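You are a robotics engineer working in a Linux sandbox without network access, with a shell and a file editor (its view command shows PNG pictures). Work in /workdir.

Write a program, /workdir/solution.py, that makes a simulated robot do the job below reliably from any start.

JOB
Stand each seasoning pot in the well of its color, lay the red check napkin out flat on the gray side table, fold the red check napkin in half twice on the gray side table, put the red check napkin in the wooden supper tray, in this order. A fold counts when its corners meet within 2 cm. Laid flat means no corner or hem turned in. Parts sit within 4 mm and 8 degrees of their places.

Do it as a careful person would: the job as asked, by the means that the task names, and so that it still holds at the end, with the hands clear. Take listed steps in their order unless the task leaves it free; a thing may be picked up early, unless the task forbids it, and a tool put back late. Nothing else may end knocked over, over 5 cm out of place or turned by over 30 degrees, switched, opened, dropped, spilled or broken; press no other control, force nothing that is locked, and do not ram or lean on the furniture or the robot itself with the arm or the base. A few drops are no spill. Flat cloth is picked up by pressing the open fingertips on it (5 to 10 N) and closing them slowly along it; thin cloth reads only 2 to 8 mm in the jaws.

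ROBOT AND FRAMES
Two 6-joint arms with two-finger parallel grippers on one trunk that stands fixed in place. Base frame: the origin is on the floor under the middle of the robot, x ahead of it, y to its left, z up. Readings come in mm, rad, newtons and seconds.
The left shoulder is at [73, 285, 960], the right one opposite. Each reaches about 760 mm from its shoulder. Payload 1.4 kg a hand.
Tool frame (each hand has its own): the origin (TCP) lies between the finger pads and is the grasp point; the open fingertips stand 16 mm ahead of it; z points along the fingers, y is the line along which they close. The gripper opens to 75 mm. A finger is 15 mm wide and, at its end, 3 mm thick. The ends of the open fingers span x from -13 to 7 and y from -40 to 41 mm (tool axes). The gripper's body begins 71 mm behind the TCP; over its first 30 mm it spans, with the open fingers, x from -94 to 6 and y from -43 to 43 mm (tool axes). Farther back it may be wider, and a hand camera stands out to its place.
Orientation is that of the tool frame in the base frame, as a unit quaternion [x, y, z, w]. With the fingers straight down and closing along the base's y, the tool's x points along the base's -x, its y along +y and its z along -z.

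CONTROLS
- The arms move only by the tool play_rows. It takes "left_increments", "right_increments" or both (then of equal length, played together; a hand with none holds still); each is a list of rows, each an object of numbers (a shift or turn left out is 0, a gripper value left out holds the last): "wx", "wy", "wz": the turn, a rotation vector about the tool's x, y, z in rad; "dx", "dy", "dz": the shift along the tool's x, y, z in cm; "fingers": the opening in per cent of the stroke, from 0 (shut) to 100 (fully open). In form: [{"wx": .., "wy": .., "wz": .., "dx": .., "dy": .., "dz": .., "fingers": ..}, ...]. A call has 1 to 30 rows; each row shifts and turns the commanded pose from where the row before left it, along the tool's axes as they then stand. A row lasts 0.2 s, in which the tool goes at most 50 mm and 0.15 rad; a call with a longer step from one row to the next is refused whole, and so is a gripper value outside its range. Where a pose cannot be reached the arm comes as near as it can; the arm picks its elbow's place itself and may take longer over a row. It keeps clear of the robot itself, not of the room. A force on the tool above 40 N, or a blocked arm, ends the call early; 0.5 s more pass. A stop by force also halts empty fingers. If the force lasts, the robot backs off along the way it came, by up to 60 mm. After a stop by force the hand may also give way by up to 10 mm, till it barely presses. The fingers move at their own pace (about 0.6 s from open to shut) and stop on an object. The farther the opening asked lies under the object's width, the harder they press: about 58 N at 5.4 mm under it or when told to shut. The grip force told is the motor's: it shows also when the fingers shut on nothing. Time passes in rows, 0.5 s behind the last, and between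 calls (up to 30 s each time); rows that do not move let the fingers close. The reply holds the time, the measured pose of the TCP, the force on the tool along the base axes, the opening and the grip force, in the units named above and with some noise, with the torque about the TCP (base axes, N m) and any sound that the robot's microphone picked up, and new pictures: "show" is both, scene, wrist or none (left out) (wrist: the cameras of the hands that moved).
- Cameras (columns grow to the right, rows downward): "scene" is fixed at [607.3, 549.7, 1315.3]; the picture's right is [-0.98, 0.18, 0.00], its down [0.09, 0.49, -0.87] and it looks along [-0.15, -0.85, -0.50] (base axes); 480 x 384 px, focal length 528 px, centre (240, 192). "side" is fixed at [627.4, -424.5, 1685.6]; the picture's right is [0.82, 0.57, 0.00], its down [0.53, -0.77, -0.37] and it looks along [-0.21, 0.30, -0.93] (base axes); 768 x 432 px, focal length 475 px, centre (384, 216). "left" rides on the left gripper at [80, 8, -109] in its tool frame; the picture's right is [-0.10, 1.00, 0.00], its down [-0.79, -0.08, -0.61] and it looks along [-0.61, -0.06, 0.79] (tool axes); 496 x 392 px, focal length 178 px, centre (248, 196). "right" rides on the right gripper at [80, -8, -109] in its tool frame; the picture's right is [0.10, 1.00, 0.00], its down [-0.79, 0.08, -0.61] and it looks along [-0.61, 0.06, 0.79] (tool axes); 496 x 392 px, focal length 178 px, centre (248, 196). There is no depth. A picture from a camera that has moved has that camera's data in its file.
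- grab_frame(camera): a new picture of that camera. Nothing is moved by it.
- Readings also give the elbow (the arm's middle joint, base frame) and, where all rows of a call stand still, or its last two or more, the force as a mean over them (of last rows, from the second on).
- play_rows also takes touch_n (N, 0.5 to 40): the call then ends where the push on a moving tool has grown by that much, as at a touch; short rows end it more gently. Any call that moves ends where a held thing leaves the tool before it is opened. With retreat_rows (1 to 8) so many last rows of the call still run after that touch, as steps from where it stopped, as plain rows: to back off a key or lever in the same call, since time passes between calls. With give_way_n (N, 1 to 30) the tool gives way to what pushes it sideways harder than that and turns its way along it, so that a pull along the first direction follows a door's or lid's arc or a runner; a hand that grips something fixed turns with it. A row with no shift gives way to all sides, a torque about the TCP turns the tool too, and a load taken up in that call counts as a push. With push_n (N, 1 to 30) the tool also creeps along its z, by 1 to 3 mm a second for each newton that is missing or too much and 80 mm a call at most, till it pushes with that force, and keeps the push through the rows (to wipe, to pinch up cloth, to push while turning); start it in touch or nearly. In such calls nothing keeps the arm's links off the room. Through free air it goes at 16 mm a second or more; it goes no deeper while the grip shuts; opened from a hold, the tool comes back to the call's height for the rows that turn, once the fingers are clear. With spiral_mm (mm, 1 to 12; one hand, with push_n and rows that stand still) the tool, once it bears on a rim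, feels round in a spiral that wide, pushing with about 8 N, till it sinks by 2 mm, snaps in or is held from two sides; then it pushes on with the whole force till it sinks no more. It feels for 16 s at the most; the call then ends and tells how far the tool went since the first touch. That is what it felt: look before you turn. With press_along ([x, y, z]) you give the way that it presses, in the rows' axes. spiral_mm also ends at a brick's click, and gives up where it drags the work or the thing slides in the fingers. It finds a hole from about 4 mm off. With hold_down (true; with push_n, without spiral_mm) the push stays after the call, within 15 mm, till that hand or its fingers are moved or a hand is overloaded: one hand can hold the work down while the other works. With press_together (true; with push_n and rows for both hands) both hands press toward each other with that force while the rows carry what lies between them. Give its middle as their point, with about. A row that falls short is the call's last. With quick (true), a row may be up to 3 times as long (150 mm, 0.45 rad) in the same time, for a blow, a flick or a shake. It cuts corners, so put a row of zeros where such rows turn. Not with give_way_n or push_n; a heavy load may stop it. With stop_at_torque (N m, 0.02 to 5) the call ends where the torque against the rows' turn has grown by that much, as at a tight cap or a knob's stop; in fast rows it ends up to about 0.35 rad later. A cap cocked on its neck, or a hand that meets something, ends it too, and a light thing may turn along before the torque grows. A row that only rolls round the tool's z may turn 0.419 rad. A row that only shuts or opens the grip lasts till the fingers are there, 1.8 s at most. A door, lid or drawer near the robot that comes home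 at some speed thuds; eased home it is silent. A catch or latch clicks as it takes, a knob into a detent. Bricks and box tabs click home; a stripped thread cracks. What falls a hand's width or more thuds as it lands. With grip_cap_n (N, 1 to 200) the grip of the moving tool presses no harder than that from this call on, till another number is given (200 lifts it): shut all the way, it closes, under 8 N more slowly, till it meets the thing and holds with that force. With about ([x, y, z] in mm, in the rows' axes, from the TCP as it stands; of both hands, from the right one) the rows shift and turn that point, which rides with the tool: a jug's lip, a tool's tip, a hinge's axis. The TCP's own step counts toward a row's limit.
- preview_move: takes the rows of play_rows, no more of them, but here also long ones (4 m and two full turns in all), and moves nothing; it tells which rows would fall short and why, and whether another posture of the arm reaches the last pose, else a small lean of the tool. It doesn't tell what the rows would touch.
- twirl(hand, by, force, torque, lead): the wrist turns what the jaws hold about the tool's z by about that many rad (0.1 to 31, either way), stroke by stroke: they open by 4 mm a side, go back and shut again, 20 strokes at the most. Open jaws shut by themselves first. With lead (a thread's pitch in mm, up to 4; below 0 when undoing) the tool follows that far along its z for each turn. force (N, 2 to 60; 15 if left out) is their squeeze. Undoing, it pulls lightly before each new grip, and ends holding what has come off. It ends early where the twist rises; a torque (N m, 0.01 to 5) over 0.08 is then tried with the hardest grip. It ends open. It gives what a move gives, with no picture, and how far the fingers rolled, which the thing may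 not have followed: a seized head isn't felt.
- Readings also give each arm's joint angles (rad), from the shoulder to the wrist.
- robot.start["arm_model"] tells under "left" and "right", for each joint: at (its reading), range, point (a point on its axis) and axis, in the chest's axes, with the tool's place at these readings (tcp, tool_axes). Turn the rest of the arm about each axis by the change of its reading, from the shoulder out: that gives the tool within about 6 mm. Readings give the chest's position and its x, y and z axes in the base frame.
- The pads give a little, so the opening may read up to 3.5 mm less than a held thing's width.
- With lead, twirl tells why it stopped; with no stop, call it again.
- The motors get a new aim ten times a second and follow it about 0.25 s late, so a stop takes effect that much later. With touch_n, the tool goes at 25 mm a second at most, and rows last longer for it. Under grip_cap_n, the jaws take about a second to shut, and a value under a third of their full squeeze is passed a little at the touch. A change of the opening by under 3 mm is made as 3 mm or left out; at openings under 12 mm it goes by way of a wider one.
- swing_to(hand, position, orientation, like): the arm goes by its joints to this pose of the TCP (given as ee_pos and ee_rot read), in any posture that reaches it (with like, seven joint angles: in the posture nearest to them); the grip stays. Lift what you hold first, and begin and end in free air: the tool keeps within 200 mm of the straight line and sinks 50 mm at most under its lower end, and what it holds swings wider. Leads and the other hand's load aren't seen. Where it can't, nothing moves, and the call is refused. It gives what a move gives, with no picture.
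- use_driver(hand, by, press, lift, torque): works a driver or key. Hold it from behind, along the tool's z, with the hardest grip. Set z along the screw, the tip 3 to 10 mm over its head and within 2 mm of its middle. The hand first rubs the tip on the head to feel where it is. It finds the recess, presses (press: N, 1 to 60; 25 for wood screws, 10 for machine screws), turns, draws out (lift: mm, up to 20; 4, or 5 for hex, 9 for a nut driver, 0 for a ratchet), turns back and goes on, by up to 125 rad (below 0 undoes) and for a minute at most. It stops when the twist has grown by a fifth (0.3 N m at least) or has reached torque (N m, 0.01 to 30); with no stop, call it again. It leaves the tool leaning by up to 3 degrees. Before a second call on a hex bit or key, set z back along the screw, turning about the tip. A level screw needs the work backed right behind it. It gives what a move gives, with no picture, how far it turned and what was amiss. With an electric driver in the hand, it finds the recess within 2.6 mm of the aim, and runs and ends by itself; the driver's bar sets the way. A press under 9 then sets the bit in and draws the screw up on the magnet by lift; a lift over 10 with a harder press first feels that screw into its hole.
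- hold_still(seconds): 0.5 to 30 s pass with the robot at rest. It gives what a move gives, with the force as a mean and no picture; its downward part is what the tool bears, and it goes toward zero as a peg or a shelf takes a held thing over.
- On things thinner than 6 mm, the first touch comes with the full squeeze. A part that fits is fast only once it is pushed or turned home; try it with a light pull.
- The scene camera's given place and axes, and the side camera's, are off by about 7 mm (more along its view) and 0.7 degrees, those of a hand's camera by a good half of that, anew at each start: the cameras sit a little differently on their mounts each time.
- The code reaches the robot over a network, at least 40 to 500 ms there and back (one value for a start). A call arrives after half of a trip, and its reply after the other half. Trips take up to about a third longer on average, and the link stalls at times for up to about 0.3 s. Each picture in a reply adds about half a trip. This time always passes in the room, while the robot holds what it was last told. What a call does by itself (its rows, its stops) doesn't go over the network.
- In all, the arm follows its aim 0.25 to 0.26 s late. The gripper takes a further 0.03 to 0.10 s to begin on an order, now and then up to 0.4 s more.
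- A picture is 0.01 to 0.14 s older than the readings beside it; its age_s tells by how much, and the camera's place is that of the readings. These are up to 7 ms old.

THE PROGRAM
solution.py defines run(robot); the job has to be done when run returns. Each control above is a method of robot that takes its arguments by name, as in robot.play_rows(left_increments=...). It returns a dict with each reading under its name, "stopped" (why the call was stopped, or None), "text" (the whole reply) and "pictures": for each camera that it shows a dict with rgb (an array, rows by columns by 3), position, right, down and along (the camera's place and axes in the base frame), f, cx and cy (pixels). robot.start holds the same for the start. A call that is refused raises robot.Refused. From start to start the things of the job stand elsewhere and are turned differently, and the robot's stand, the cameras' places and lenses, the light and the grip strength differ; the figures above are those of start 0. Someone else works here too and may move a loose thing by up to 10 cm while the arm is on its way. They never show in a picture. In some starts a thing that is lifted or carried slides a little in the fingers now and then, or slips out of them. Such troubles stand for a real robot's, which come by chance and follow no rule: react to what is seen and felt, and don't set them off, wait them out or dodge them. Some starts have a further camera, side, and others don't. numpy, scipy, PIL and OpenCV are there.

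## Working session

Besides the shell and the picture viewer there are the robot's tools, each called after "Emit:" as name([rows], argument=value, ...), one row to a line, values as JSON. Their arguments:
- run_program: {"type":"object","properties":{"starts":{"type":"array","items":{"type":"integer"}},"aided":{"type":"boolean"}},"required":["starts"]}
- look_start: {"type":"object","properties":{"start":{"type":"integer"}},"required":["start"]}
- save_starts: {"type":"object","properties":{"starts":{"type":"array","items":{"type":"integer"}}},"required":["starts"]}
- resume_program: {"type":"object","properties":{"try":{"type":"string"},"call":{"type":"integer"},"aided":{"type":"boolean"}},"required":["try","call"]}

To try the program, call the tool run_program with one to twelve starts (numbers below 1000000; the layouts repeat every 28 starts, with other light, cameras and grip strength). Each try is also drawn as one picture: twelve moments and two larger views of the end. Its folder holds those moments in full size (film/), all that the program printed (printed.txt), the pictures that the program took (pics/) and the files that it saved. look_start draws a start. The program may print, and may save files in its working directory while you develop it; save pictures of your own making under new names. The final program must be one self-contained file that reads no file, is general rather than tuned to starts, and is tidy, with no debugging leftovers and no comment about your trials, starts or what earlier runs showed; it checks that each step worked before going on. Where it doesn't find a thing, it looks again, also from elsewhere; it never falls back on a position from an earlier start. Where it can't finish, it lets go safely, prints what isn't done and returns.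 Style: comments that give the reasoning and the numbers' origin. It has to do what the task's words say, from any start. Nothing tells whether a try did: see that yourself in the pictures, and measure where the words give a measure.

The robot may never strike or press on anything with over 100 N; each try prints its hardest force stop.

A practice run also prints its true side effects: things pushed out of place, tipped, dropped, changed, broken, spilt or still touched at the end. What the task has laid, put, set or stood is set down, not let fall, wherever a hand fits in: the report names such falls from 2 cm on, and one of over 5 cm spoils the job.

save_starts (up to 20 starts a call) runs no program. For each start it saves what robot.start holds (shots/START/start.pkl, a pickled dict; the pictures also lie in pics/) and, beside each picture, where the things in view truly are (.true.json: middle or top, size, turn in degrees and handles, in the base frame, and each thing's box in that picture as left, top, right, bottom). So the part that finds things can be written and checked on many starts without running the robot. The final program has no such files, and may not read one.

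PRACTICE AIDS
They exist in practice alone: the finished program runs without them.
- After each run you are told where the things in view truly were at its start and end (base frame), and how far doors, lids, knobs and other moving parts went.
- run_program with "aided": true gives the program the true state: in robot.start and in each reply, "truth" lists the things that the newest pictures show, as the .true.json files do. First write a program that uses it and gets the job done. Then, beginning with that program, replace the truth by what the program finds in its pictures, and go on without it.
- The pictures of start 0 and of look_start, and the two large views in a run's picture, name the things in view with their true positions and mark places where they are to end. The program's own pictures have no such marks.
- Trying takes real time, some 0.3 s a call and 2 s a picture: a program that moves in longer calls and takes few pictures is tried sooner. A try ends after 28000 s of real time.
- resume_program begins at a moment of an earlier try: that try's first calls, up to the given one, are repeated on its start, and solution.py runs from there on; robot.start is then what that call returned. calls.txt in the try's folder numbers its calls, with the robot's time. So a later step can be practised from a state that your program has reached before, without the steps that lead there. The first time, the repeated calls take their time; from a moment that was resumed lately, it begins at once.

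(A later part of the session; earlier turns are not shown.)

```bash
cd /workdir; cat src/75_spread.py; cat dev/e61.py dev/cloth3.py
```

```text
# ------------------------------------------------------- spreading the napkin
FREE_MIDDLES = (313, 335, 352)   # y of the napkin's middle: between the tray and the neighbours, or more to the left
HANG_Z = 1040.0           # the napkin's length over the table
LEAST_SPAN = 85.0         # between two pinches, which only hands that lean apart can manage
CORNER_INSET = 55.0       # a pinch nearer to a corner leaves it curled
STROKE = 62.0             # the cloth in a pinch's ridge, and on from there towards the corner
# The ways of the fingertips (x, height) that lay a hanging napkin down. Held by a hem, it is drawn over
# the table's edge, which irons it. A heap is laid towards the robot, so that what hung free lies beyond.
HEM_LAYING = ((-272, 297), (-268, 225), (-232, 145), (-170, 80), (-100, 42), (-35, 20), (10, 12), (34, 6))
HEAP_LAYING = ((50, 297), (60, 215), (15, 175), (-60, 125), (-125, 60), (-170, 12))
# The same for a hem that is held by its faces, with the fingers' tilt.
FLIPPING = ((-256, 60, -15), (-266, 180, -5), (-274, 297, 0), (-270, 225, 0), (-232, 145, 5), (-170, 80, 15), (-100, 42, 25),
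            (-35, 20, 30), (5, 12, 30), (24, 6, 30))


def survey_cloth(rig):
    """These views cover the free table from both sides, without the hand in the way."""
    views = []
    rig.park_both()
    rig.grip({hand: 75 for hand in SIDE})
    for hand, tour in (("left", [(-20, 410, -15)]), ("right", [(-150, 300, 5), (-40, 280, 10), (70, 320, 15)])):
        poses = [rig.vantage(hand, place(rig.room, [x, y, TABLE_Z]), 960, heading, 0) for x, y, heading in tour]
        views += [rig.look_from(hand, pose) for pose in poses if pose]
        rig.park(hand)
    region = place(rig.room, [-310, 100, 0]), place(rig.room, [WALLS[0], 522, 0]), CLOTH_Z - 1
    align([view for view in views if view.name == "right"], *region)
    return Sight(views, *region)


class Hold:
    """Two points to pinch, on the napkin's side `out`."""

    def __init__(self, merit, points, out, on_hem):
        self.merit, self.out, self.on_hem = merit, unit(at(out, 0)), on_hem
        self.points = [at(point, CLOTH_Z) for point in points]
        self.middle = np.mean(self.points, 0)
        self.wide = on_hem and np.linalg.norm(points[1] - points[0]) > 160


class Flipping:
    """What is done with a hem that is held by its faces."""

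    def onward(self, rig, points, push):
        return carrying(rig, on_line(rig, points, push), FLIPPING[:4]) + carrying(rig, on_line(rig, points, 0), FLIPPING[4:])

    def carry(self, rig, way):
        """Lift the napkin until it hangs before the table, and lay it down the other way up."""
        follow(rig, way[:3], step=20)
        follow(rig, way[3:], step=15)
        DEBUG_SYM(rig, 'laid')


class Hem(Flipping):
    """A piece of hem that lies in the open on the napkin's side `out`, as far as it can be followed. For both of
    its ends, `corners` tells whether a corner belongs there, `whole` whether that shows, and `ends` how far along it lies."""

    def __init__(self, sight, patch, k):
        junctions = patch.hems[k]
        self.sight, self.out = sight, unit(np.mean([STEPS[k] @ patch.nodes[index][1] for index in junctions], 0))
        self.along = np.array([-self.out[1], self.out[0]])
        line = [patch.nodes[index][0] for index in junctions]
        (self.ends, self.hidden), (self.corners, self.whole) = np.zeros((2, 2)), np.zeros((2, 2), bool)
        for i, sign in enumerate((-1, 1)):
            step, side = STEPS[(k + sign) % 4], patch.hems[(k + sign) % 4]
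            last = max(junctions, key=lambda index: step @ index)
            missing = step @ np.subtract(side[0], last) if len(side) > 1 else -1
            self.corners[i] = 0 <= missing < 5
            if self.corners[i]:
                self.ends[i] = sign * patch.nodes[last][0] @ self.along + CHECK * (1 + missing)
                self.whole[i] = all(patch.shows(sight, last + (missing + 0.5) * step + STEPS[k] / 2, way) for way in (step, STEPS[k]))
                self.hidden[i] = CHECK * missing * (not self.whole[i])
            else:
                line += list(sight.outline(patch.nodes[last][0] + CHECK * self.out, sign * self.along, self.out) - CHECK * self.out)
                self.ends[i] = max(sign * self.along @ point for point in line)
        self.line = np.array(sorted(line, key=lambda point: point @ self.along))
        self.complete = self.corners.all() and patch.steps_across(STEPS[k - 1]) == CHECKS - 2
        self.merit = (60 + 7 * len(junctions) + self.spans(CORNER_INSET).sum() + 29 * (self.corners + 0.7 * self.whole).sum()
                      + self.complete * (40 + 40 * self.whole.sum()))
        if len(patch.hems[k - 2]) > 7 and patch.steps_across(STEPS[k]) < CHECKS - 2:
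            self.merit -= 70   # this hem or the opposite one is a fold
        # A short straight edge without a corner may as well be a fold.
        self.sure = self.corners.any() or len(junctions) >= 10

    def spans(self, inset):
        """How far along the hem the hands go, if they keep `inset` from its corners."""
        spans = self.ends - np.where(self.corners, inset, 12)
        if not self.corners.all():
            spans -= ~self.corners * max(spans.sum() - (CHECK * CHECKS - 2 * np.mean(inset)), 0) / (~self.corners).sum()
        return spans

    def points(self, spans, depth):
        return np.array([s * self.along + (np.interp(s, self.line @ self.along, self.line @ self.out) + CHECK - depth) * self.out
                         for s in spans * [-1, 1]])

    def hold(self):
        spans = self.spans(CORNER_INSET)
        spans += self.corners * np.clip(135 - spans.sum(), 0, 12)
        return Hold(self.merit, self.points(spans, CHECK), self.out, True)

    def abreast(self, depth):
        """A point for each hand, this deep in from the hem, when that faces the robot."""
        return dict(zip(SIDE, (at(point, CLOTH_Z) for point in self.points(self.spans(INSET + self.hidden), depth))))


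class OpenSheet(Sheet, Flipping):
    """The napkin when it lies open but for its corners."""

    def __init__(self, rig, sight):
        super().__init__(rig, sight)
        for hand, sign in SIDE.items():
            missing = min(self.missing(sign * self.left, -self.ahead))
            self.insets[hand] += CHECK * min(missing, 4) * (missing > 1)

    def missing(self, side, end):
        """How many checks do not show at the corner in these directions, along its end and along its side."""
        corner = self.middle + (self.half_width - 0.5) * side + (CHECKS - 1) / 2 * end
        return [next((k for k in range(CHECKS) if self.patch.shows(self.sight, corner - k * along, out)), CHECKS)
                for along, out in ((side, end), (end, side))]


def hems(sight):
    """The hems in all views together and in each of them."""
    found = [Hem(part, patch, k) for part in [sight] + sight.parts for patch in part.patches for k in range(4) if len(patch.hems[k]) > 1]
    return [hem for hem in found if hem.sure]


def heap_holds(rig, sight, inset):
    """Holds on any two ends of whatever lies there."""
    cloth = footprint(rig, sight)
    if not len(cloth):
        return
    ends = [cloth[np.argsort(abs(s.max() - s - np.clip((np.ptp(s) - 105) / 2, 25, inset)))[:len(cloth) // 6 + 1]].mean(0)
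            for s in circle(16) @ cloth.T]
    for i, j in zip(*np.triu_indices(16, 4)):
        across = np.cross(UP, at(ends[j] - ends[i], 0))
        if j - i <= 12 and np.linalg.norm(across) > LEAST_SPAN and abs(unit(across)[0]) > 0.5:
            out = (ends[i] + ends[j]) / 2 - cloth.mean(0)
            yield Hold(0.5 * np.linalg.norm(across), (ends[i], ends[j]), out, False)


def pair(middle, line, width, **options):
    """A station with both hands on a level line of this bearing, from the right hand to the left one."""
    return Station({hand: middle + SIDE[hand] * width / 2 * towards(line) for hand in SIDE},
                   rot_z(np.radians(line - 90)), **options)


class Spreading:
    """Lifting the napkin by a hold, stretching it, and laying it down with its middle at `y`."""

    def __init__(self, rig, hold, sight):
        self.rig, self.hold, self.sight, self.y, self.way = rig, hold, sight, None, None
        self.care = 1 if hold.on_hem else 0.03
        self.across = 90 + np.degrees(rig.room[2])
        left = np.cross(UP, hold.out) if hold.on_hem else towards(self.across)
        self.tips = dict(zip(SIDE, sorted(hold.points, key=lambda point: -point @ left)))

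    def hanging(self, width):
        return pair(place(self.rig.room, [-110, self.y, HANG_Z]), self.across, width, care=0.4 * self.care)

    def lifting(self, tips):
        """The napkin is peeled off the table before it is turned, since dragging it sideways would roll it up."""
        middle, chord = (tips["left"] + tips["right"]) / 2, tips["left"] - tips["right"]
        line, width, top = bearing(chord), np.linalg.norm(chord), self.hanging(0).tips["left"]
        peel = -self.hold.out if self.hold.on_hem else (top - middle) / 100
        points = [at(middle + back * peel, z) for back, z in ((0, 810), (20, 890), (45, 965), (70, HANG_Z))]
        turned = [pair(point, line, width, care=0.4 * self.care) for point in points]
        turned += [pair(points[-1] + s * (top - points[-1]), line + s * wrap(self.across - line), width, care=0.4 * self.care)
                   for s in (1 / 3, 2 / 3)]
        return turned + [self.hanging(width)]

    def laying(self, width):
        strokes = {hand: SIDE[hand] * STROKE * towards(self.across) for hand in SIDE}
        return [pair(place(self.rig.room, [x, self.y, CLOTH_Z + z]), self.across, width, care=self.care * (0.4 + ramp(z, 200, 50)),
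                     strokes=strokes if z < 8 and self.hold.wide else ())
                for x, z in (HEM_LAYING if self.hold.on_hem else HEAP_LAYING)]

    def plan(self):
        """Plan the whole way, and return its cost."""
        chord, plans = self.tips["left"] - self.tips["right"], [(BARRED, None, None)]
        if (abs(wrap(self.across - bearing(chord))) > 105 or np.linalg.norm(chord) < LEAST_SPAN   # the arms cannot cross
                or len(on_table(self.rig, np.array(self.hold.points)[:, :2])) < 2):
            return BARRED
        for self.y in FREE_MIDDLES:
            plan = plan_way(self.rig, taking(self.tips, rot_z(np.radians(bearing(chord) - 90)), self.care) + self.lifting(self.tips)
                            + self.laying(np.linalg.norm(chord)), PINCH_OPENING)
            plans += [(*plan, self.y)] if plan else []
            if plan and plan[0] < 70:
                break
        cost, self.way, self.y = min(plans, key=lambda plan: plan[0])
        return cost

    def pull_taut(self):
        """Move the hands apart until they lag, which they do by 1 mm for each newton. Returns their span."""
        rig, width = self.rig, span(self.rig)
        while width < 330 and width - span(rig) < 7 and all(holds_cloth(rig, hand) for hand in SIDE):
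            width += 12
            plan = plan_way(rig, [self.hanging(width)], 10, held=True)
            if not plan:
                break
            follow(rig, plan[1], step=12)
        LOG('   taut', round(width), round(span(rig)), rig.opening('left'), rig.opening('right'))
        return span(rig) - 3

    def run(self):
        """False if the napkin could not be taken by this hold."""
        rig, hold = self.rig, self.hold
        LOG('OP', 'wide' if hold.wide else 'hem' if hold.on_hem else 'heap', round(bearing(hold.out)), round(hold.merit), self.y, [within(rig.room, p)[:2].round().tolist() for p in hold.points])
        tips = take(rig, self.way[:2], self.sight if hold.on_hem else None, -8 * hold.on_hem * hold.out)
        if not tips:
            return False
        up = self.lifting(tips)
        way = held_way(rig, up + self.laying(np.linalg.norm(tips["left"] - tips["right"])), PINCH_OPENING)
        if not way:
            let_go(rig, SIDE)
            return False
        follow(rig, way[:len(up)], step=25)
        width = self.pull_taut()
        if not all(holds_cloth(rig, hand) for hand in SIDE):
            raise Trouble("the napkin has slipped")
        downs = (held_way(rig, self.laying(narrower), PINCH_OPENING) for narrower in np.arange(width, 70, -25))
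        follow(rig, next(filter(None, downs), way[len(up):]), step=15)
        if hold.wide:
            # One hand smooths its corner while the other one holds the hem.
            unpinch(rig, "right", -STROKE * towards(self.across))
            press_cloth(rig, ["right"], [{}] * 3, 10, hold_down=True)
            unpinch(rig, "left", STROKE * towards(self.across))
            withdraw(rig, SIDE, 65)
        else:
            let_go(rig, SIDE)
        return True


class Peeling:
    """Opening a neatly folded napkin by its far side. Fingers that shut across an edge get the upper half only."""

    def __init__(self, rig, sight):
        patch = sight.patches[0]
        (middle, left), out = patch.frame(90), side_facing(sight, 0)
        aside = max(patch.steps_across(left) / 2 + 1 - CORNER_INSET / CHECK, 3.2) * left
        points = [at(patch.around(middle + sign * aside)[0], CLOTH_Z) for sign in SIDE.values()]
        self.rig, self.way = rig, None
        self.hold = Hold(600, [p + (sight.reach(p, out) - 10) * out for p in points], out, True)
        self.tips = dict(zip(SIDE, self.hold.points))

    def plan(self):
        rig, middle = self.rig, at(self.hold.middle, CLOTH_Z)
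        width, y = np.linalg.norm(self.tips["left"] - self.tips["right"]), np.clip(within(rig.room, middle)[1], 313, 352)
        ends = {hand: place(rig.room, [0, y + sign * width / 2, CLOTH_Z]) for hand, sign in SIDE.items()}
        plan = plan_way(rig, taking(self.tips, rot_z(np.radians(bearing(self.hold.out) + 90)), 20)
                        + carrying(rig, self.tips, ((0, 40, 0), (-50, 140, 0)))
                        + carrying(rig, ends, ((-230, 240, 0),) + FLIPPING[2:]), PINCH_OPENING)
        cost, self.way = plan or (BARRED, None)
        return cost

    def run(self):
        LOG('OP peel')
        if not take(self.rig, self.way[:2]):
            return False
        follow(self.rig, self.way[2:], step=15)
        let_go(self.rig, SIDE)
        return True


def span(rig):
    return np.linalg.norm(tip(rig, "left") - tip(rig, "right"))


class Spreader:
    """Opens the napkin step by step, and keeps in mind what the earlier steps have shown."""

    def __init__(self, rig):
        self.rig = rig
        self.missed = []            # the middles of holds that could not be taken
        self.most, self.whim, self.slides = 0, 0, 0
        self.patience = 9           # for the steps of `finish` in a row

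    def options(self, sight):
        """Merit, middle and move for the best holds, the best first. When those have not helped, chance gets a say."""
        rig, count = self.rig, len(sight.patches[0].nodes) if sight.patches else 0
        if not self.slides:
            self.whim = 0 if count > self.most + 10 or not self.most else min(self.whim + 15, 70)
        self.most = max(self.most, count, 1)
        moves = [(hold.merit, hold, Spreading(rig, hold, sight)) for hold in heap_holds(rig, sight, 42 + 6 * min(len(self.missed), 2))]
        if count_folds(sight) and rig.dice.random() < 0.6:
            peeling = Peeling(rig, sight)
            moves.append((peeling.hold.merit, peeling.hold, peeling))
        for hem in hems(sight):
            hold = hem.hold()
            # Hands take the napkin's sides only at full stretch and twisted.
            moves.append((hem.merit - 100 * ramp(hem.out[0], 0.5, 0.1), hold, Spreading(rig, hold, sight)))
            # A heap that is slid to the table's edge may topple over it.
            if hem.spans(INSET + hem.hidden).sum() > 110 and hem.out[0] < 0.45 and self.slides < 3 and sight.share > 0.7:
                moves.append((hem.merit + 20 + 70 * hem.complete, hold, Scooping(rig, hem)))
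        # Several views may show the same hem, which shall not get several chances.
        luck = (not self.slides) * self.whim * rig.dice.normal(0, [1, 1, 0])
        options = [(merit + luck @ hold.out + rig.dice.normal(0, self.whim / 5), hold.middle, move) for merit, hold, move in moves
                   if all(np.linalg.norm(hold.middle - other) > 18 for other in self.missed)]
        return sorted(options, key=lambda option: -option[0])[:30]

    def finish(self, sheet):
        """Turning the napkin over by its hem shakes out corners that are turned in. False if that cannot be done."""
        self.patience -= 1
        scooping = Scooping(self.rig, sheet)
        if scooping.plan() >= BARRED:
            return False
        self.patience -= not scooping.run()
        return True

    def step(self, sight):
        if count_folds(sight) == 0 and self.patience > 0 and self.finish(OpenSheet(self.rig, sight)):
            return
        self.patience = 9
        options, best = self.options(sight), (-np.inf, None, None)
        for merit, middle, move in options:
            cost = move.plan() if merit - 10 > best[0] else BARRED
            if cost < BARRED and merit - 0.6 * cost > best[0]:
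                best = merit - 0.6 * cost, middle, move
        _, middle, move = best
        LOG('   options', [(round(m), type(h).__name__[:2], round(bearing(h.piece.out if type(h) is Scooping else h.hold.out))) for m, _, h in options[:7]], 'best', round(max(best[0], -999)), 'whim', self.whim)
        self.slides = self.slides + 1 if isinstance(move, Scooping) and not move.scooping else 0
        if not move:
            LOG('OP fetch')
            self.missed = []
            fetch(self.rig, sight)
            return
        self.missed.append(middle)
        if move.run():
            self.missed = []
        else: LOG('OP miss')


def fetch(rig, sight):
    """Draw the napkin, by its leading part, to where both hands reach it."""
    cloth = footprint(rig, sight)
    if not len(cloth):
        return False
    shift = place(rig.room, [-110, FREE_MIDDLES[0], 0]) - at(cloth.mean(0), 0)
    leading = cloth[cloth @ shift[:2] >= np.percentile(cloth @ shift[:2], rig.dice.uniform(0, 60))]
    point = at(leading[np.linalg.norm(leading - leading.mean(0), axis=1).argmin()], sight.plane.z + 1)
    for lift in (130, 60):
        ends = [point + lift * UP, point + shift + lift * UP, point + shift + 25 * unit(shift) + 15 * UP]
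        way = cheapest(plan_way(rig, taking({hand: point}, np.eye(3), 0.02) + [Station({hand: end}, np.eye(3), 0.02) for end in ends],
                                PINCH_OPENING) for hand in SIDE)
        if way:
            break
    if not way or not take(rig, way[:1]):
        return False
    follow(rig, way[1:])
    let_go(rig, way[0])
    return True


def set_down(rig):
    """After any trouble with the napkin: bring it down on the free table with one hand, and park both."""
    holding = [hand for hand in SIDE if holds_cloth(rig, hand)]
    for hand in SIDE:
        if hand not in holding[-1:]:
            let_go(rig, [hand])
            rig.park(hand)
    for hand in holding[-1:]:
        start, end = tip(rig, hand), place(rig.room, [-130, FREE_MIDDLES[0] + 60 * SIDE[hand], CLOTH_Z + 15])
        points = [at(start, max(start[2], 900)), at(end + [120, 0, 0], max(start[2], 900)), end + [70, 0, 90], end]
        way = held_way(rig, [Station({hand: point}, np.eye(3), 0.02) for point in points], PINCH_OPENING)
        if not way:
            raise Trouble("there is no way to set the napkin down")
        follow(rig, way)
        let_go(rig, [hand])
        rig.park(hand)


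LIMIT = 2200
HIST = []
def DEBUG_SYM(rig, tag):
    if tag == 'up': return
    c = within(rig.room, TRUE(rig) + [3, 0, 0]) - [0, 0, 740]
    LOG('  ', tag, 'w', rig.opening('left'), rig.opening('right'), 'tips', *[within(rig.room, tip(rig, h)) - [0, 0, 740] for h in SIDE], c.round().astype(int).tolist())
    if tag in ('down', 'shut'): rig.look('left'); rig.look('right')
def DEBUG_STATE(rig, napkin, sight, tag=None):
    rig.corners = None; d = CORN(rig, tag or 'op%d' % len(HIST))
    if tag: HIST.append(f'BAY{d} {count_folds(sight)} {lies_in_bay(rig, sight) if sight.share else None}')
def DEBUG_JUDGED(rig, napkin, sight):
    c = rig.corners; f = napkin.folds
    if c is None: HIST.append('?'); return
    d = np.sort(np.linalg.norm(c[:, None] - c[None], axis=2)[np.triu_indices(4, 1)])
    kind, value = {None: ('open', rig.open), 0: ('flat', d[0]), 1: ('strip', d[1]), 2: ('square', d[5])}[f]
    HIST.append(f'{kind[:2]}{value:.0f}' if f is not None else str(value)); LOG('STATE', kind, value, [len(p.nodes) for p in sight.patches][:3], 'folds', count_folds(sight), 'area', round(sight.share, 2), 'steps', napkin.steps, napkin.crease and round(napkin.crease))
def DEBUG_GAP(rig, folds):
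    c = rig.corners; d = np.sort(np.linalg.norm(c[:, None] - c[None], axis=2)[np.triu_indices(4, 1)])
    gap = d[1] if folds == 1 else d[5]; redo = gap > ((18, 22)[folds - 1] if time.time() - T0 < 1500 else 35)
    LOG('GAP', folds, round(gap), redo)
    if redo: HIST.append(f'X{folds}:{gap:.0f}')
    return redo
def DEBUG_LATE(napkin): return time.time() - T0 > LIMIT + 700 * (napkin.folds is not None)
def DEBUG_TROUBLE(e): LOG('TROUBLE', e); HIST.append('(' + str(e)[:30] + ')')
def run(robot):
    rig = dev_start(robot)
    try: stow_napkin(rig); HIST.append('DONE')
    except Trouble as e: HIST.append('END ' + str(e))
    print(*HIST)


def W(rig, x, y, z): return place(rig.room, [x, y, z])
def NAP(rig, tag=''):
    t = {t['name']: t for t in LAST_TRUTH[0] or [] if 'centre' in t}.get('red check napkin')
    if t is None: LOG('   NAP', tag, None); return
    c = np.array(t['own_corners'], float); rig.corners = c; rig.open = t.get('lies_open') or 0
    LOG('NAP', tag, 'view', _n[0], (c - at(rig.room, 0)).round().astype(int).tolist(), t.get('lies_open'), t.get('top_z'), 'sides', np.linalg.norm(c - np.roll(c, 1, 0), axis=1).round().astype(int).tolist(), 't', rig.reading['t'], 'real', round(time.time() - T0), 'call', _calls[0])
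    return c
def DEBUG_LOOK(rig, tag):
    rig.look('scene'); NAP(rig, tag)
_calls = [0]
def dev_start(robot):
    rig = dev_rig(robot)
    if robot.start['t'] == 0:
        try: seat_pots(rig, COLOURS)
        except Trouble as e: print('POTS', e)
        rig.park('right')
        pickle.dump((rig.cal.state, rig.cal.cov, rig.fixed), open(f'/workdir/cache/{START}.pkl', 'wb'))
    rig.handled = None; rig.grip({'right': 75}, grip_cap_n=200)
    LOG('CLOTH'); return rig

def CORN(rig, tag):
    c = NAP(rig, tag)
    if c is None: return 'none'
    D = np.linalg.norm(c[:, None] - c[None], axis=2); d = np.sort(D[np.triu_indices(4, 1)])
    return d.round().astype(int).tolist()
def FLAT(rig):
    c = rig.corners
    return rig.open > 0.95 and np.linalg.norm(c - np.roll(c, 1, 0), axis=1).min() > 281
def NEXT(specs):
    f = '/workdir/cache/counter'; k = int(open(f).read()); open(f, 'w').write(str(k + 1)); LOG('SPEC', k); return specs[k % len(specs)]
def TRUE(rig, hand='scene'):
    g = rig.robot.grab_frame(camera=hand)
    return np.array([t for t in g['truth'] if t['name'] == 'red check napkin'][0]['own_corners'], float)
def edge_pinch(rig, hand, edge, inw, R, d, newtons):
    opening = d + 14
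    p = edge + (d - opening / 2) * inw
    rig.travel(hand, tip_pose(p + 50 * UP, R), opening=opening)
    touch(rig, hand, p, R, opening, newtons)
    s = np.sign(R[:, 1] @ inw); n = 4
    press_cloth(rig, hand, [{"fingers": f / .75, 'dy': s * opening / n / 20} for f in np.linspace(opening, 0, n + 1)[1:]], newtons)
    p = at(tip(rig, hand), CLOTH_Z); rig.move({hand: [tip_pose(p + 8 * UP, R)]}, step=10)
    LOG('   edge', hand, rig.opening(hand), p - edge); rig.look(hand)
    return p
```

```bash
cd /workdir; cat src/55_pots.py; cat dev/devtools.py dev/build.py; nproc; free -g
```

```text
# -------------------------------------------------------------- seating pots
POT_HAND = "right"   # the tray and all places where pots stand are within its reach
GRIP_DEPTH = 6.0     # of the TCP under the cap's dome: the fingertips stay above the tray's rim
CARRY_Z = 817.0      # of a carried pot's foot: over the other pots (802) and the heaped napkin


def well_top(rig, colour):
    """Where the cap of a seated pot is."""
    return place(rig.cal.tray, at(WELLS[COLOURS.index(colour)], TRAY_FLOOR_Z + CAP_HEIGHT))


def survey_pots(rig, colours, height):
    """Look over the whole free table for these pots."""
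    spots = ((-200, -50, -15), (-190, 90, 0), (-180, 230, 15), (-150, 370, 35), (-30, 340, 30), (-40, 210, 15))
    poses = [rig.vantage(POT_HAND, place(rig.room, [x, y, TABLE_Z + CAP_HEIGHT]), height, heading, 5)
             for x, y, heading in spots]
    rig.grip({POT_HAND: 75})
    views = [rig.look_from(POT_HAND, pose) for pose in poses[::-1] if pose]
    for colour in colours:
        rig.pots.pop(colour, None)
    rig.pots.update(find_pots(views, rig.cal.tray, colours))


def plan_pot(rig, colour):
    """How to hold a pot: a merit and the hand's orientations at the pot and at its well. Both have
    the same lean, so that the pot stays upright. Upright fingers are the most exact, but beside
    the wall only a hand that leans towards it has room. None if there is no room at all."""
    plans = []
    for lean in range(0, 49, 8):
        ends = []
        for top, opening, enough in ((rig.pots[colour], 52, 18), (well_top(rig, colour), 44, 9)):
            options = [(-99, 0)]
            for heading in range(-120, 121, 15):
                poses = [(top + (z - GRIP_DEPTH) * UP, aim(heading, lean)) for z in (0, 25, 77)]
                if min(rig.slack(POT_HAND, pose) for pose in poses[::2]) > 0.1:
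                    gap = min(rig.clearance(POT_HAND, pose, opening, colour) for pose in poses)
                    options.append((min(gap, enough) - abs(heading) / 90, heading))
            ends.append(max(options))
        if min(ends)[0] > 2:
            plans.append((ends[0][0] + ends[1][0] - lean / 16, aim(ends[0][1], lean), aim(ends[1][1], lean)))
    return max(plans, key=lambda plan: plan[0], default=None)


def holds_pot(rig):
    return 28 < rig.opening(POT_HAND) < 38   # a pot reads 33


def pick_pot(rig, colour, R):
    """Take the pot by its cap and lift it. Returns where its foot is in the tool frame, or None."""
    top = rig.pots[colour]
    rig.travel(POT_HAND, (top + (77 - GRIP_DEPTH) * UP, R), opening=52)
    # Look from close by: that is more exact, and the pot may have been moved meanwhile.
    fits = []
    for height in (71, 45):
        rig.go({POT_HAND: [(top + height * UP, R)]})
        fits.append(fit_cap(rig.look(POT_HAND), colour, top))
        top = top if fits[-1] is None else fits[-1]
    if all(fit is None for fit in fits):
        rig.rise([POT_HAND], 40)
        return None
    rig.pots[colour] = top
    rig.go({POT_HAND: [(top + 30 * UP, R)]})
    rig.settle(POT_HAND, (top + 30 * UP, R), 1.5)
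    if not rig.move({POT_HAND: [(rig.goal(POT_HAND)[0] - (30 + GRIP_DEPTH) * UP, R)]}, step=12):
        rig.grip({POT_HAND: 0}, grip_cap_n=35)
    if not holds_pot(rig):
        rig.grip({POT_HAND: 52})
        rig.rise([POT_HAND], 77, step=20)
        return None
    p, R = rig.tool(POT_HAND)
    foot = R.T @ (at(top, TABLE_Z) - p) * [1, 0, 1]   # the closing fingers have centred it
    del rig.pots[colour]
    rig.move({POT_HAND: [(rig.goal(POT_HAND)[0] + (CARRY_Z - TABLE_Z) * UP, R)]}, step=15)
    return foot


def look_at_tray(rig, hand):
    """Fit the tray in a new picture of this hand. It is light and may have slid, and leaving
    it some freedom also takes up what the hand strays in just this posture."""
    view = rig.look(hand)
    if holds_pot(rig):
        view.hide(view.tool[0] + np.array([[x, y, z] for x in (-22, 22) for y in (-22, 22) for z in (-50, 15)]))
    rig.cal.loosen_tray(3)
    if not rig.cal.see_tray(view):
        LOG('   tray not fitted', getattr(view, 'stats', None))
        rig.cal.loosen_tray(20)
        rig.cal.see_tray(view, rough=True)
    return view


def let_pot_go(rig):
    """Open just enough to clear the neighbours, and rise."""
    rig.grip({POT_HAND: 44})
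    rig.rise([POT_HAND], 75, step=15)


def put_pot(rig, colour, R, foot, origin):
    """Carry the held pot to its well and seat it. If it won't go in, stand it where it was."""
    def pose(z):
        return at(well_top(rig, colour), z) - R @ foot, R

    def foot_z():
        p, R = rig.tool(POT_HAND)
        return (p + R @ foot)[2]

    def sink(mm):
        rig.move({POT_HAND: [(rig.goal(POT_HAND)[0] - mm * UP, R)]}, step=5)
        LOG('   foot', round(foot_z(), 1), rig.reading['right_ft_force'])

    try:
        rig.travel(POT_HAND, pose(CARRY_Z), step=25)
    except Trouble:
        if not holds_pot(rig):
            return False
        raise
    for feel_round in (False, True):
        look_at_tray(rig, POT_HAND)
        if not holds_pot(rig) or rig.move({POT_HAND: [pose(RING_Z + 7)]}, step=12):
            break
        rig.settle(POT_HAND, pose(RING_Z + 7))
        DEBUG_HOVER(rig, colour, pose(RING_Z + 7), foot)
        # The arm gives by about 1 mm for each newton, so a pot that meets the ring bears lightly.
        sink(15)
        if foot_z() < RING_Z - 2.5:
            sink(foot_z() - TRAY_FLOOR_Z)
        elif feel_round:
            rig.press(POT_HAND, [{}] * 6, 6, spiral_mm=7)
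        if holds_pot(rig) and foot_z() < RING_Z - 7:   # the well is 17 deep
            let_pot_go(rig)
            return True
        rig.rise([POT_HAND], CARRY_Z - foot_z(), step=15)
    if holds_pot(rig):
        rig.travel(POT_HAND, (origin[0] + (CARRY_Z - TABLE_Z) * UP, origin[1]), step=25)
        rig.move({POT_HAND: [(origin[0] + 20 * UP, origin[1])]}, step=12)
        rig.press(POT_HAND, [{}] * 12, 4)
        let_pot_go(rig)
    return False


def unseated_pots(rig):
    """The colours whose cap does not show over its well, seen from two sides if need be."""
    missing = list(COLOURS)
    for heading in (0, -25):
        pose = rig.vantage(POT_HAND, place(rig.cal.tray, [WELLS[0, 0], 0, 800]), 910, heading, 0)
        if missing and pose:
            rig.travel(POT_HAND, pose, opening=75)
            view = look_at_tray(rig, POT_HAND)
            fits = {colour: fit_cap(view, colour, well_top(rig, colour)) for colour in missing}
            LOG('check', {c: None if f is None else (f - well_top(rig, c))[:2].round(1).tolist() for c, f in fits.items()})
            missing = [colour for colour, fit in fits.items()
                       if fit is None or np.linalg.norm(fit - well_top(rig, colour)) > 5]
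    return missing


def seat_pots(rig, todo):
    """Seat the pots of these colours, and any others that turn out not to be in their wells."""
    todo, lost = list(todo), True
    for attempt in range(12):
        if not todo:
            todo = unseated_pots(rig)
            if not todo:
                rig.handled = None
                rig.grip({POT_HAND: 75}, grip_cap_n=200)
                return rig.park(POT_HAND)
            lost = True
        if lost:
            survey_pots(rig, todo, 930 - 20 * (attempt % 3))
            LOG('survey', {c: p[:2].round().tolist() for c, p in rig.pots.items() if c in todo})
        plans = [(plan_pot(rig, colour), colour) for colour in todo if colour in rig.pots]
        # The pot with most room goes first, which makes room for the others.
        plans = sorted((plan for plan in plans if plan[0]), key=lambda plan: -plan[0][0])
        lost = True
        if plans:
            (_, R_pot, R_well), colour = plans[0]
            rig.handled = colour
            LOG('plan', colour, [ANGLES(R) for R in (R_pot, R_well)])
            foot = pick_pot(rig, colour, R_pot)
            origin = (rig.goal(POT_HAND)[0] - (CARRY_Z - TABLE_Z) * UP, R_pot)
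            if foot is not None and put_pot(rig, colour, R_well, foot, origin):
                todo.remove(colour)
                rig.pots[colour], lost = well_top(rig, colour), False
            LOG('done', colour, foot is not None, not lost, rig.reading['t'])
    raise Trouble("not seated: the " + ", ".join(todo) + " pot")


# ---- development only
import pickle, time, os, json
np.set_printoptions(precision=1, suppress=True, linewidth=170)
T0 = time.time()
def save_cal(rig): pickle.dump((rig.cal.state, rig.cal.cov, rig.fixed), open('cal.pkl', 'wb'))
import re
START = int(re.search(r'start(\d+)', os.getcwd()).group(1))
CAL_RUN = None
def dev_rig(robot):
    if robot.start['t'] == 0:
        rig = Rig(robot); rig.calibrate(); save_cal(rig)
        pickle.dump((rig.cal.state, rig.cal.cov, rig.fixed), open(f'/workdir/cache/{START}.pkl', 'wb'))
        return rig
    state, cov, fixed = pickle.load(open(f'/workdir/runs/{CAL_RUN}_start{START}/cal.pkl' if CAL_RUN else f'/workdir/cache/{START}.pkl', 'rb'))
    robot.start['pictures'] = {n: None for n in fixed}
    rig = Rig(robot); rig.cal.state, rig.cal.cov = state, cov; rig.room = rig.cal.tray.copy()
    rig.pots = {c: well_top(rig, c) for c in COLOURS}
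    return rig
_look = Rig.look
_n = [0]
def _dev_look(self, name):
    g = self.robot.grab_frame(camera=name)
    view = View(name, g['pictures'][name], self.reading)
    self.cal.pose_view(view)
    if name in SIDE: view.hide_hand(view.tool, view.opening)
    _n[0] += 1; LAST_TRUTH[0] = g.get('truth')
    os.makedirs('views', exist_ok=True)
    pickle.dump(dict(name=name, picture=g['pictures'][name], reading={k: v for k, v in self.reading.items() if k not in ('pictures', 'truth', 'arm_model')}, camera=view.camera, tool=getattr(view, 'tool', None),
                     tools={h: self.tool(h) for h in SIDE}, truth=g.get('truth'), tray=self.cal.tray.copy()), open(f'views/{_n[0]:03d}_{name}.pkl', 'wb'))
    return view
Rig.look = _dev_look
_logf = open('log.txt', 'a')
def LOG(*a): print(*a, file=_logf, flush=True)
def ANGLES(R):
    d = R @ [0, 1, 0]; return int(round(np.degrees(np.arctan2(-d[0], d[1])))), int(round(np.degrees(np.arccos(-R[2, 2]))))
def DEBUG_HOVER(rig, colour, hover, foot):
    v = rig.look('right'); T = {t['name']: t for t in LAST_TRUTH[0] or [] if 'centre' in t}
    if colour + ' seasoning pot' in T and 'wooden supper tray' in T:
        W = np.array(T['wooden supper tray']['centre'][:2]) + WELLS[COLOURS.index(colour), :2]; P = T[colour + ' seasoning pot']
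        p, R = rig.tool('right')
        LOG('hover', colour, 'true off', np.array(P['centre']) - at(W, 797.5), 'tilt', P['tilt'], 'tray', rig.cal.tray[:2] - T['wooden supper tray']['centre'][:2])
LAST_TRUTH = [None]
_play = Rig.play
def _dev_play(self, rows, **o):
    r = _play(self, rows, **o)
    if r: LOG('   STOP', list(rows), r[:90], self.reading['t'])
    if re.search('short|reach|itself|other', self.reading['text']): LOG('   TEXT', [l[:200] for l in self.reading['text'].split('\n') if re.search('short|reach|itself|other', l)])
    snd = [l for l in self.reading['text'].split('\n') if 'sound' in l or 'heard' in l or 'thud' in l]
    if snd: LOG('   SOUND', snd, self.reading['t'])
    return r
Rig.play = _dev_play
import glob,sys
files=sorted(glob.glob('/workdir/src/[0-8]*.py'))+(sys.argv[1:] or ['/workdir/src/90_run.py'])
open('/workdir/solution.py','w').write(''.join(open(f).read() for f in files))
2
               total        used        free      shared  buff/cache   available
Mem:               3           0           3           0           0           3
Swap:              0           0           0
```

```bash
cd /workdir; ls; cat dev/t82.py dev/t84.py dev/t88.py dev/t89.py; ls runs | tail -20; ls runs/125_start170 runs/125_start170/pics | head -40
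```

```text
__pycache__
cache
dev
m_scene0.png
m_scene1.png
m_side0.png
m_side1.png
pics
runs
shots
solution.py
src
start0
summ.py
summ2.py
v.png
v1.png
v2.png
v3.png
import sys,re
for s in sys.argv[2:]:
    print('==',s); b=None;row=[]
    for l in open(f'/workdir/runs/{sys.argv[1]}_start{s}/log.txt'):
        l=re.sub(r' +',' ',l.strip())
        m=re.match(r'corner (\d) (before|after) \[(.*?)\] in (\S+) z (\S+) diag (\S+) opp \[.*?\] (.*)',l)
        if m:
            if m[2]=='before': b=m;sw=[]
            else:
                print(f"    c{m[1]} at[{m[3]}] in {b[4]}->{m[4]} z {b[5]}->{m[5]} diag {b[6]}->{m[6]} {b[7]} {m[7][-3:-1]} {sw}")
        elif l.startswith('swept'): sw.append(l.split()[1][0]+' '+l.split()[-1][:4])
        elif l.startswith('STATE'): print(l[:34],end=' | ')
        elif l.startswith(('OP','TROUBLE')): print(l[:70])
import sys,re,glob
for d in sorted(glob.glob(f'/workdir/runs/{sys.argv[1]}_start*')):
    L=open(d+'/log.txt').read().split('\n')
    for i,l in enumerate(L):
        if l.startswith('OP scoop'):
            j=next((k for k in range(i,len(L)) if L[k].startswith('NAP')),len(L)-1)
            blk=L[i:j];n=[k for k in range(i) if L[k].startswith('NAP')][-1]
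            res='caught' if 'OP caught' in blk else 'undo' if 'OP undo' in blk else 'ok'
            g=lambda t:next((x for x in blk if x.strip().startswith(t+' w')),'')
            def near(x):
                if not x: return ''
                c=eval(x[x.index('[['):]);c=sorted(c)[:2];return sorted(c,key=lambda p:-p[1])
            def tips(x): return re.sub(r' +',' ',x[x.index('tips')+5:x.index('[[')]) if x else ''
            sh=g('shut');w=sh.split()[2:4] if sh else ''
            cl=[re.sub(r' +',' ',x.strip())[6:] for x in blk if x.strip().startswith('close')]
            print(d[-3:],L[n].split()[1],l.split()[1][5:9],res,w,re.search(r'\(\d+, (\(.*?\))',l)[1],near(g('low')),tips(g('low')),'->',near(sh),[c.split('[')[1].split()[0] for c in cl])
import sys,re,glob,numpy as np
for run in sys.argv[1:]:
  for d in sorted(glob.glob(f'/workdir/runs/{run}_start*')):
    L=open(d+'/log.txt').read().split('\n');up=None;last=''
    for i,l in enumerate(L):
        if l.startswith('OP') : last=l.split()[1]
        if l.strip().startswith('apex w'):
            c=np.array(eval(l[l.index('[['):]));up=np.argsort(-c[:,2])[:2];wide=abs(c[up[0],1]-c[up[1],1])>150
            if wide: fold=1;up1=up
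            else: fold=2
        if l.startswith('NAP') and up is not None and '[[' in l:
            c=np.array(eval(l[l.index('[['):l.index(']]')+2]),float)-[0,0,740];st=L[i+1].split()[1] if L[i+1].startswith('STATE') else 'bay'
            if st in('open','flat') and last!='scoopFolding': up=None;continue
            if fold==1:
                lo=[k for k in range(4) if k not in up]
                pairs=[(u,[k for k in lo if (k-u)%2][0]) for u in up]
                a=c[pairs[0][1]]-c[pairs[1][1]];a[2]=0;a/=np.linalg.norm(a)
                if a[1]-a[0]<0: a=-a;pairs=pairs[::-1]
                o=np.array([a[1],-a[0],0]);pr=pairs
                print(d[-3:],l.split()[1],last[:7],'F1 L/R (out,left,zup,zlo)',[[int((c[u]-c[k])@o),int((c[u]-c[k])@a),int(c[u,2]),int(c[k,2])] for u,k in pairs],'len',int(np.linalg.norm(c[pairs[0][0]]-c[pairs[1][0]])),int(np.linalg.norm(c[pairs[0][1]]-c[pairs[1][1]])))
            else:
                order=[pr[1][1],pr[1][0],pr[0][0],pr[0][1]]
                D=np.linalg.norm(c[:,None]-c[None],axis=2).max();Dxy=np.linalg.norm(c[:,None,:2]-c[None,:,:2],axis=2).max()
                print(d[-3:],l.split()[1],last[:7],'   F2 bottom..top',[(c[k]-c[order[0]]*[1,1,0]).astype(int).tolist() for k in order],'max',int(D),'xy',int(Dxy),'mean',int(np.linalg.norm(c-c.mean(0),axis=1).max()))
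import sys,re,glob,numpy as np
np.set_printoptions(precision=0,suppress=True,linewidth=200)
def P(l): return np.array(eval(l[l.index('[['):l.index(']]')+2]),float)
def T(l): return np.array([[float(x) for x in t.split()] for t in re.findall(r'\[([-\d. ]+)\]',l)[:2]])
I=lambda a:str(np.round(a).astype(int).tolist()).replace(' ','')
for run in sys.argv[1:]:
  for d in sorted(glob.glob(f'/workdir/runs/{run}_start*')):
    L=open(d+'/log.txt').read().split('\n')
    for i,l in enumerate(L):
        if l.startswith('OP scoopFolding'):
            j=next((k for k in range(i,len(L)) if L[k].startswith('NAP')),None);B={x.split()[0]:x for x in L[i:j] if x.split()[1:2]==['w']}
            if 'down' not in B or not j: continue
            far=[np.array(re.search(r'\[(.*?)\]',x)[1].split(),float) for x in L[i:j] if x.strip().startswith('far')]
            ap,dn,lo,sh,af=P(B['apex']),P(B['down']),P(B['low']),P(B['shut']),P(L[j])-[-3,0,740]
            up=np.argsort(lo[:,0])[:2];low=[k for k in range(4) if k not in up];wide=abs(lo[up[0],1]-lo[up[1],1])>150
            td,ts=T(B['down']),T(B['shut'])
            if wide:
                up=up[np.argsort(-lo[up,1])];low=np.array(low)[np.argsort(-lo[low,1])]
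                for h in (0,1):
                    print(d[-3:],'F1','LR'[h],'bite',I(ts[h,:2]-lo[up[h],:2]),'z',I(lo[up[h],2]),'| far est-true',I(far[h][:2]-ap[low[h],:2]),'lower moved',I(af[low[h],:2]-ap[low[h],:2]),'| tip-lower',I(td[h,:2]-dn[low[h],:2]),'| upper-tip',I(af[up[h],:2]-td[h,:2]),'gap',I(af[up[h]]-af[low[h]]))
            else:
                print(d[-3:],'F2  ','bite',I(ts[0,:2]-lo[up,:2]),'| far est-true',I(far[0][:2]-ap[low,:2]),'lower moved',I(af[low,:2]-ap[low,:2]),'| tip-lower',I(td[0,:2]-dn[low,:2]),'| upper-tip',I(af[up,:2]-td[0,:2]), 'dx R-L',I(td[1,0]-td[0,0]))
124_start158
124_start159
124_start160
124_start161
124_start162
124_start163
125_start164
125_start165
125_start166
125_start167
125_start168
125_start169
125_start170
125_start171
125_start172
125_start173
125_start174
125_start175
126_start171
127_start171
runs/125_start170:
cal.pkl
calls.txt
film
film.png
log.txt
pics
printed.txt
solution.py
views

runs/125_start170/pics:
000_left.json
000_left.png
000_right.json
000_right.png
000_scene.json
000_scene.png
000_side.json
000_side.png
003_right.json
003_right.png
006_right.json
006_right.png
008_right.json
008_right.png
010_right.json
010_right.png
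013_right.json
013_right.png
017_left.json
017_left.png
019_left.json
019_left.png
021_left.json
021_left.png
024_left.json
024_left.png
026_left.json
026_left.png
```

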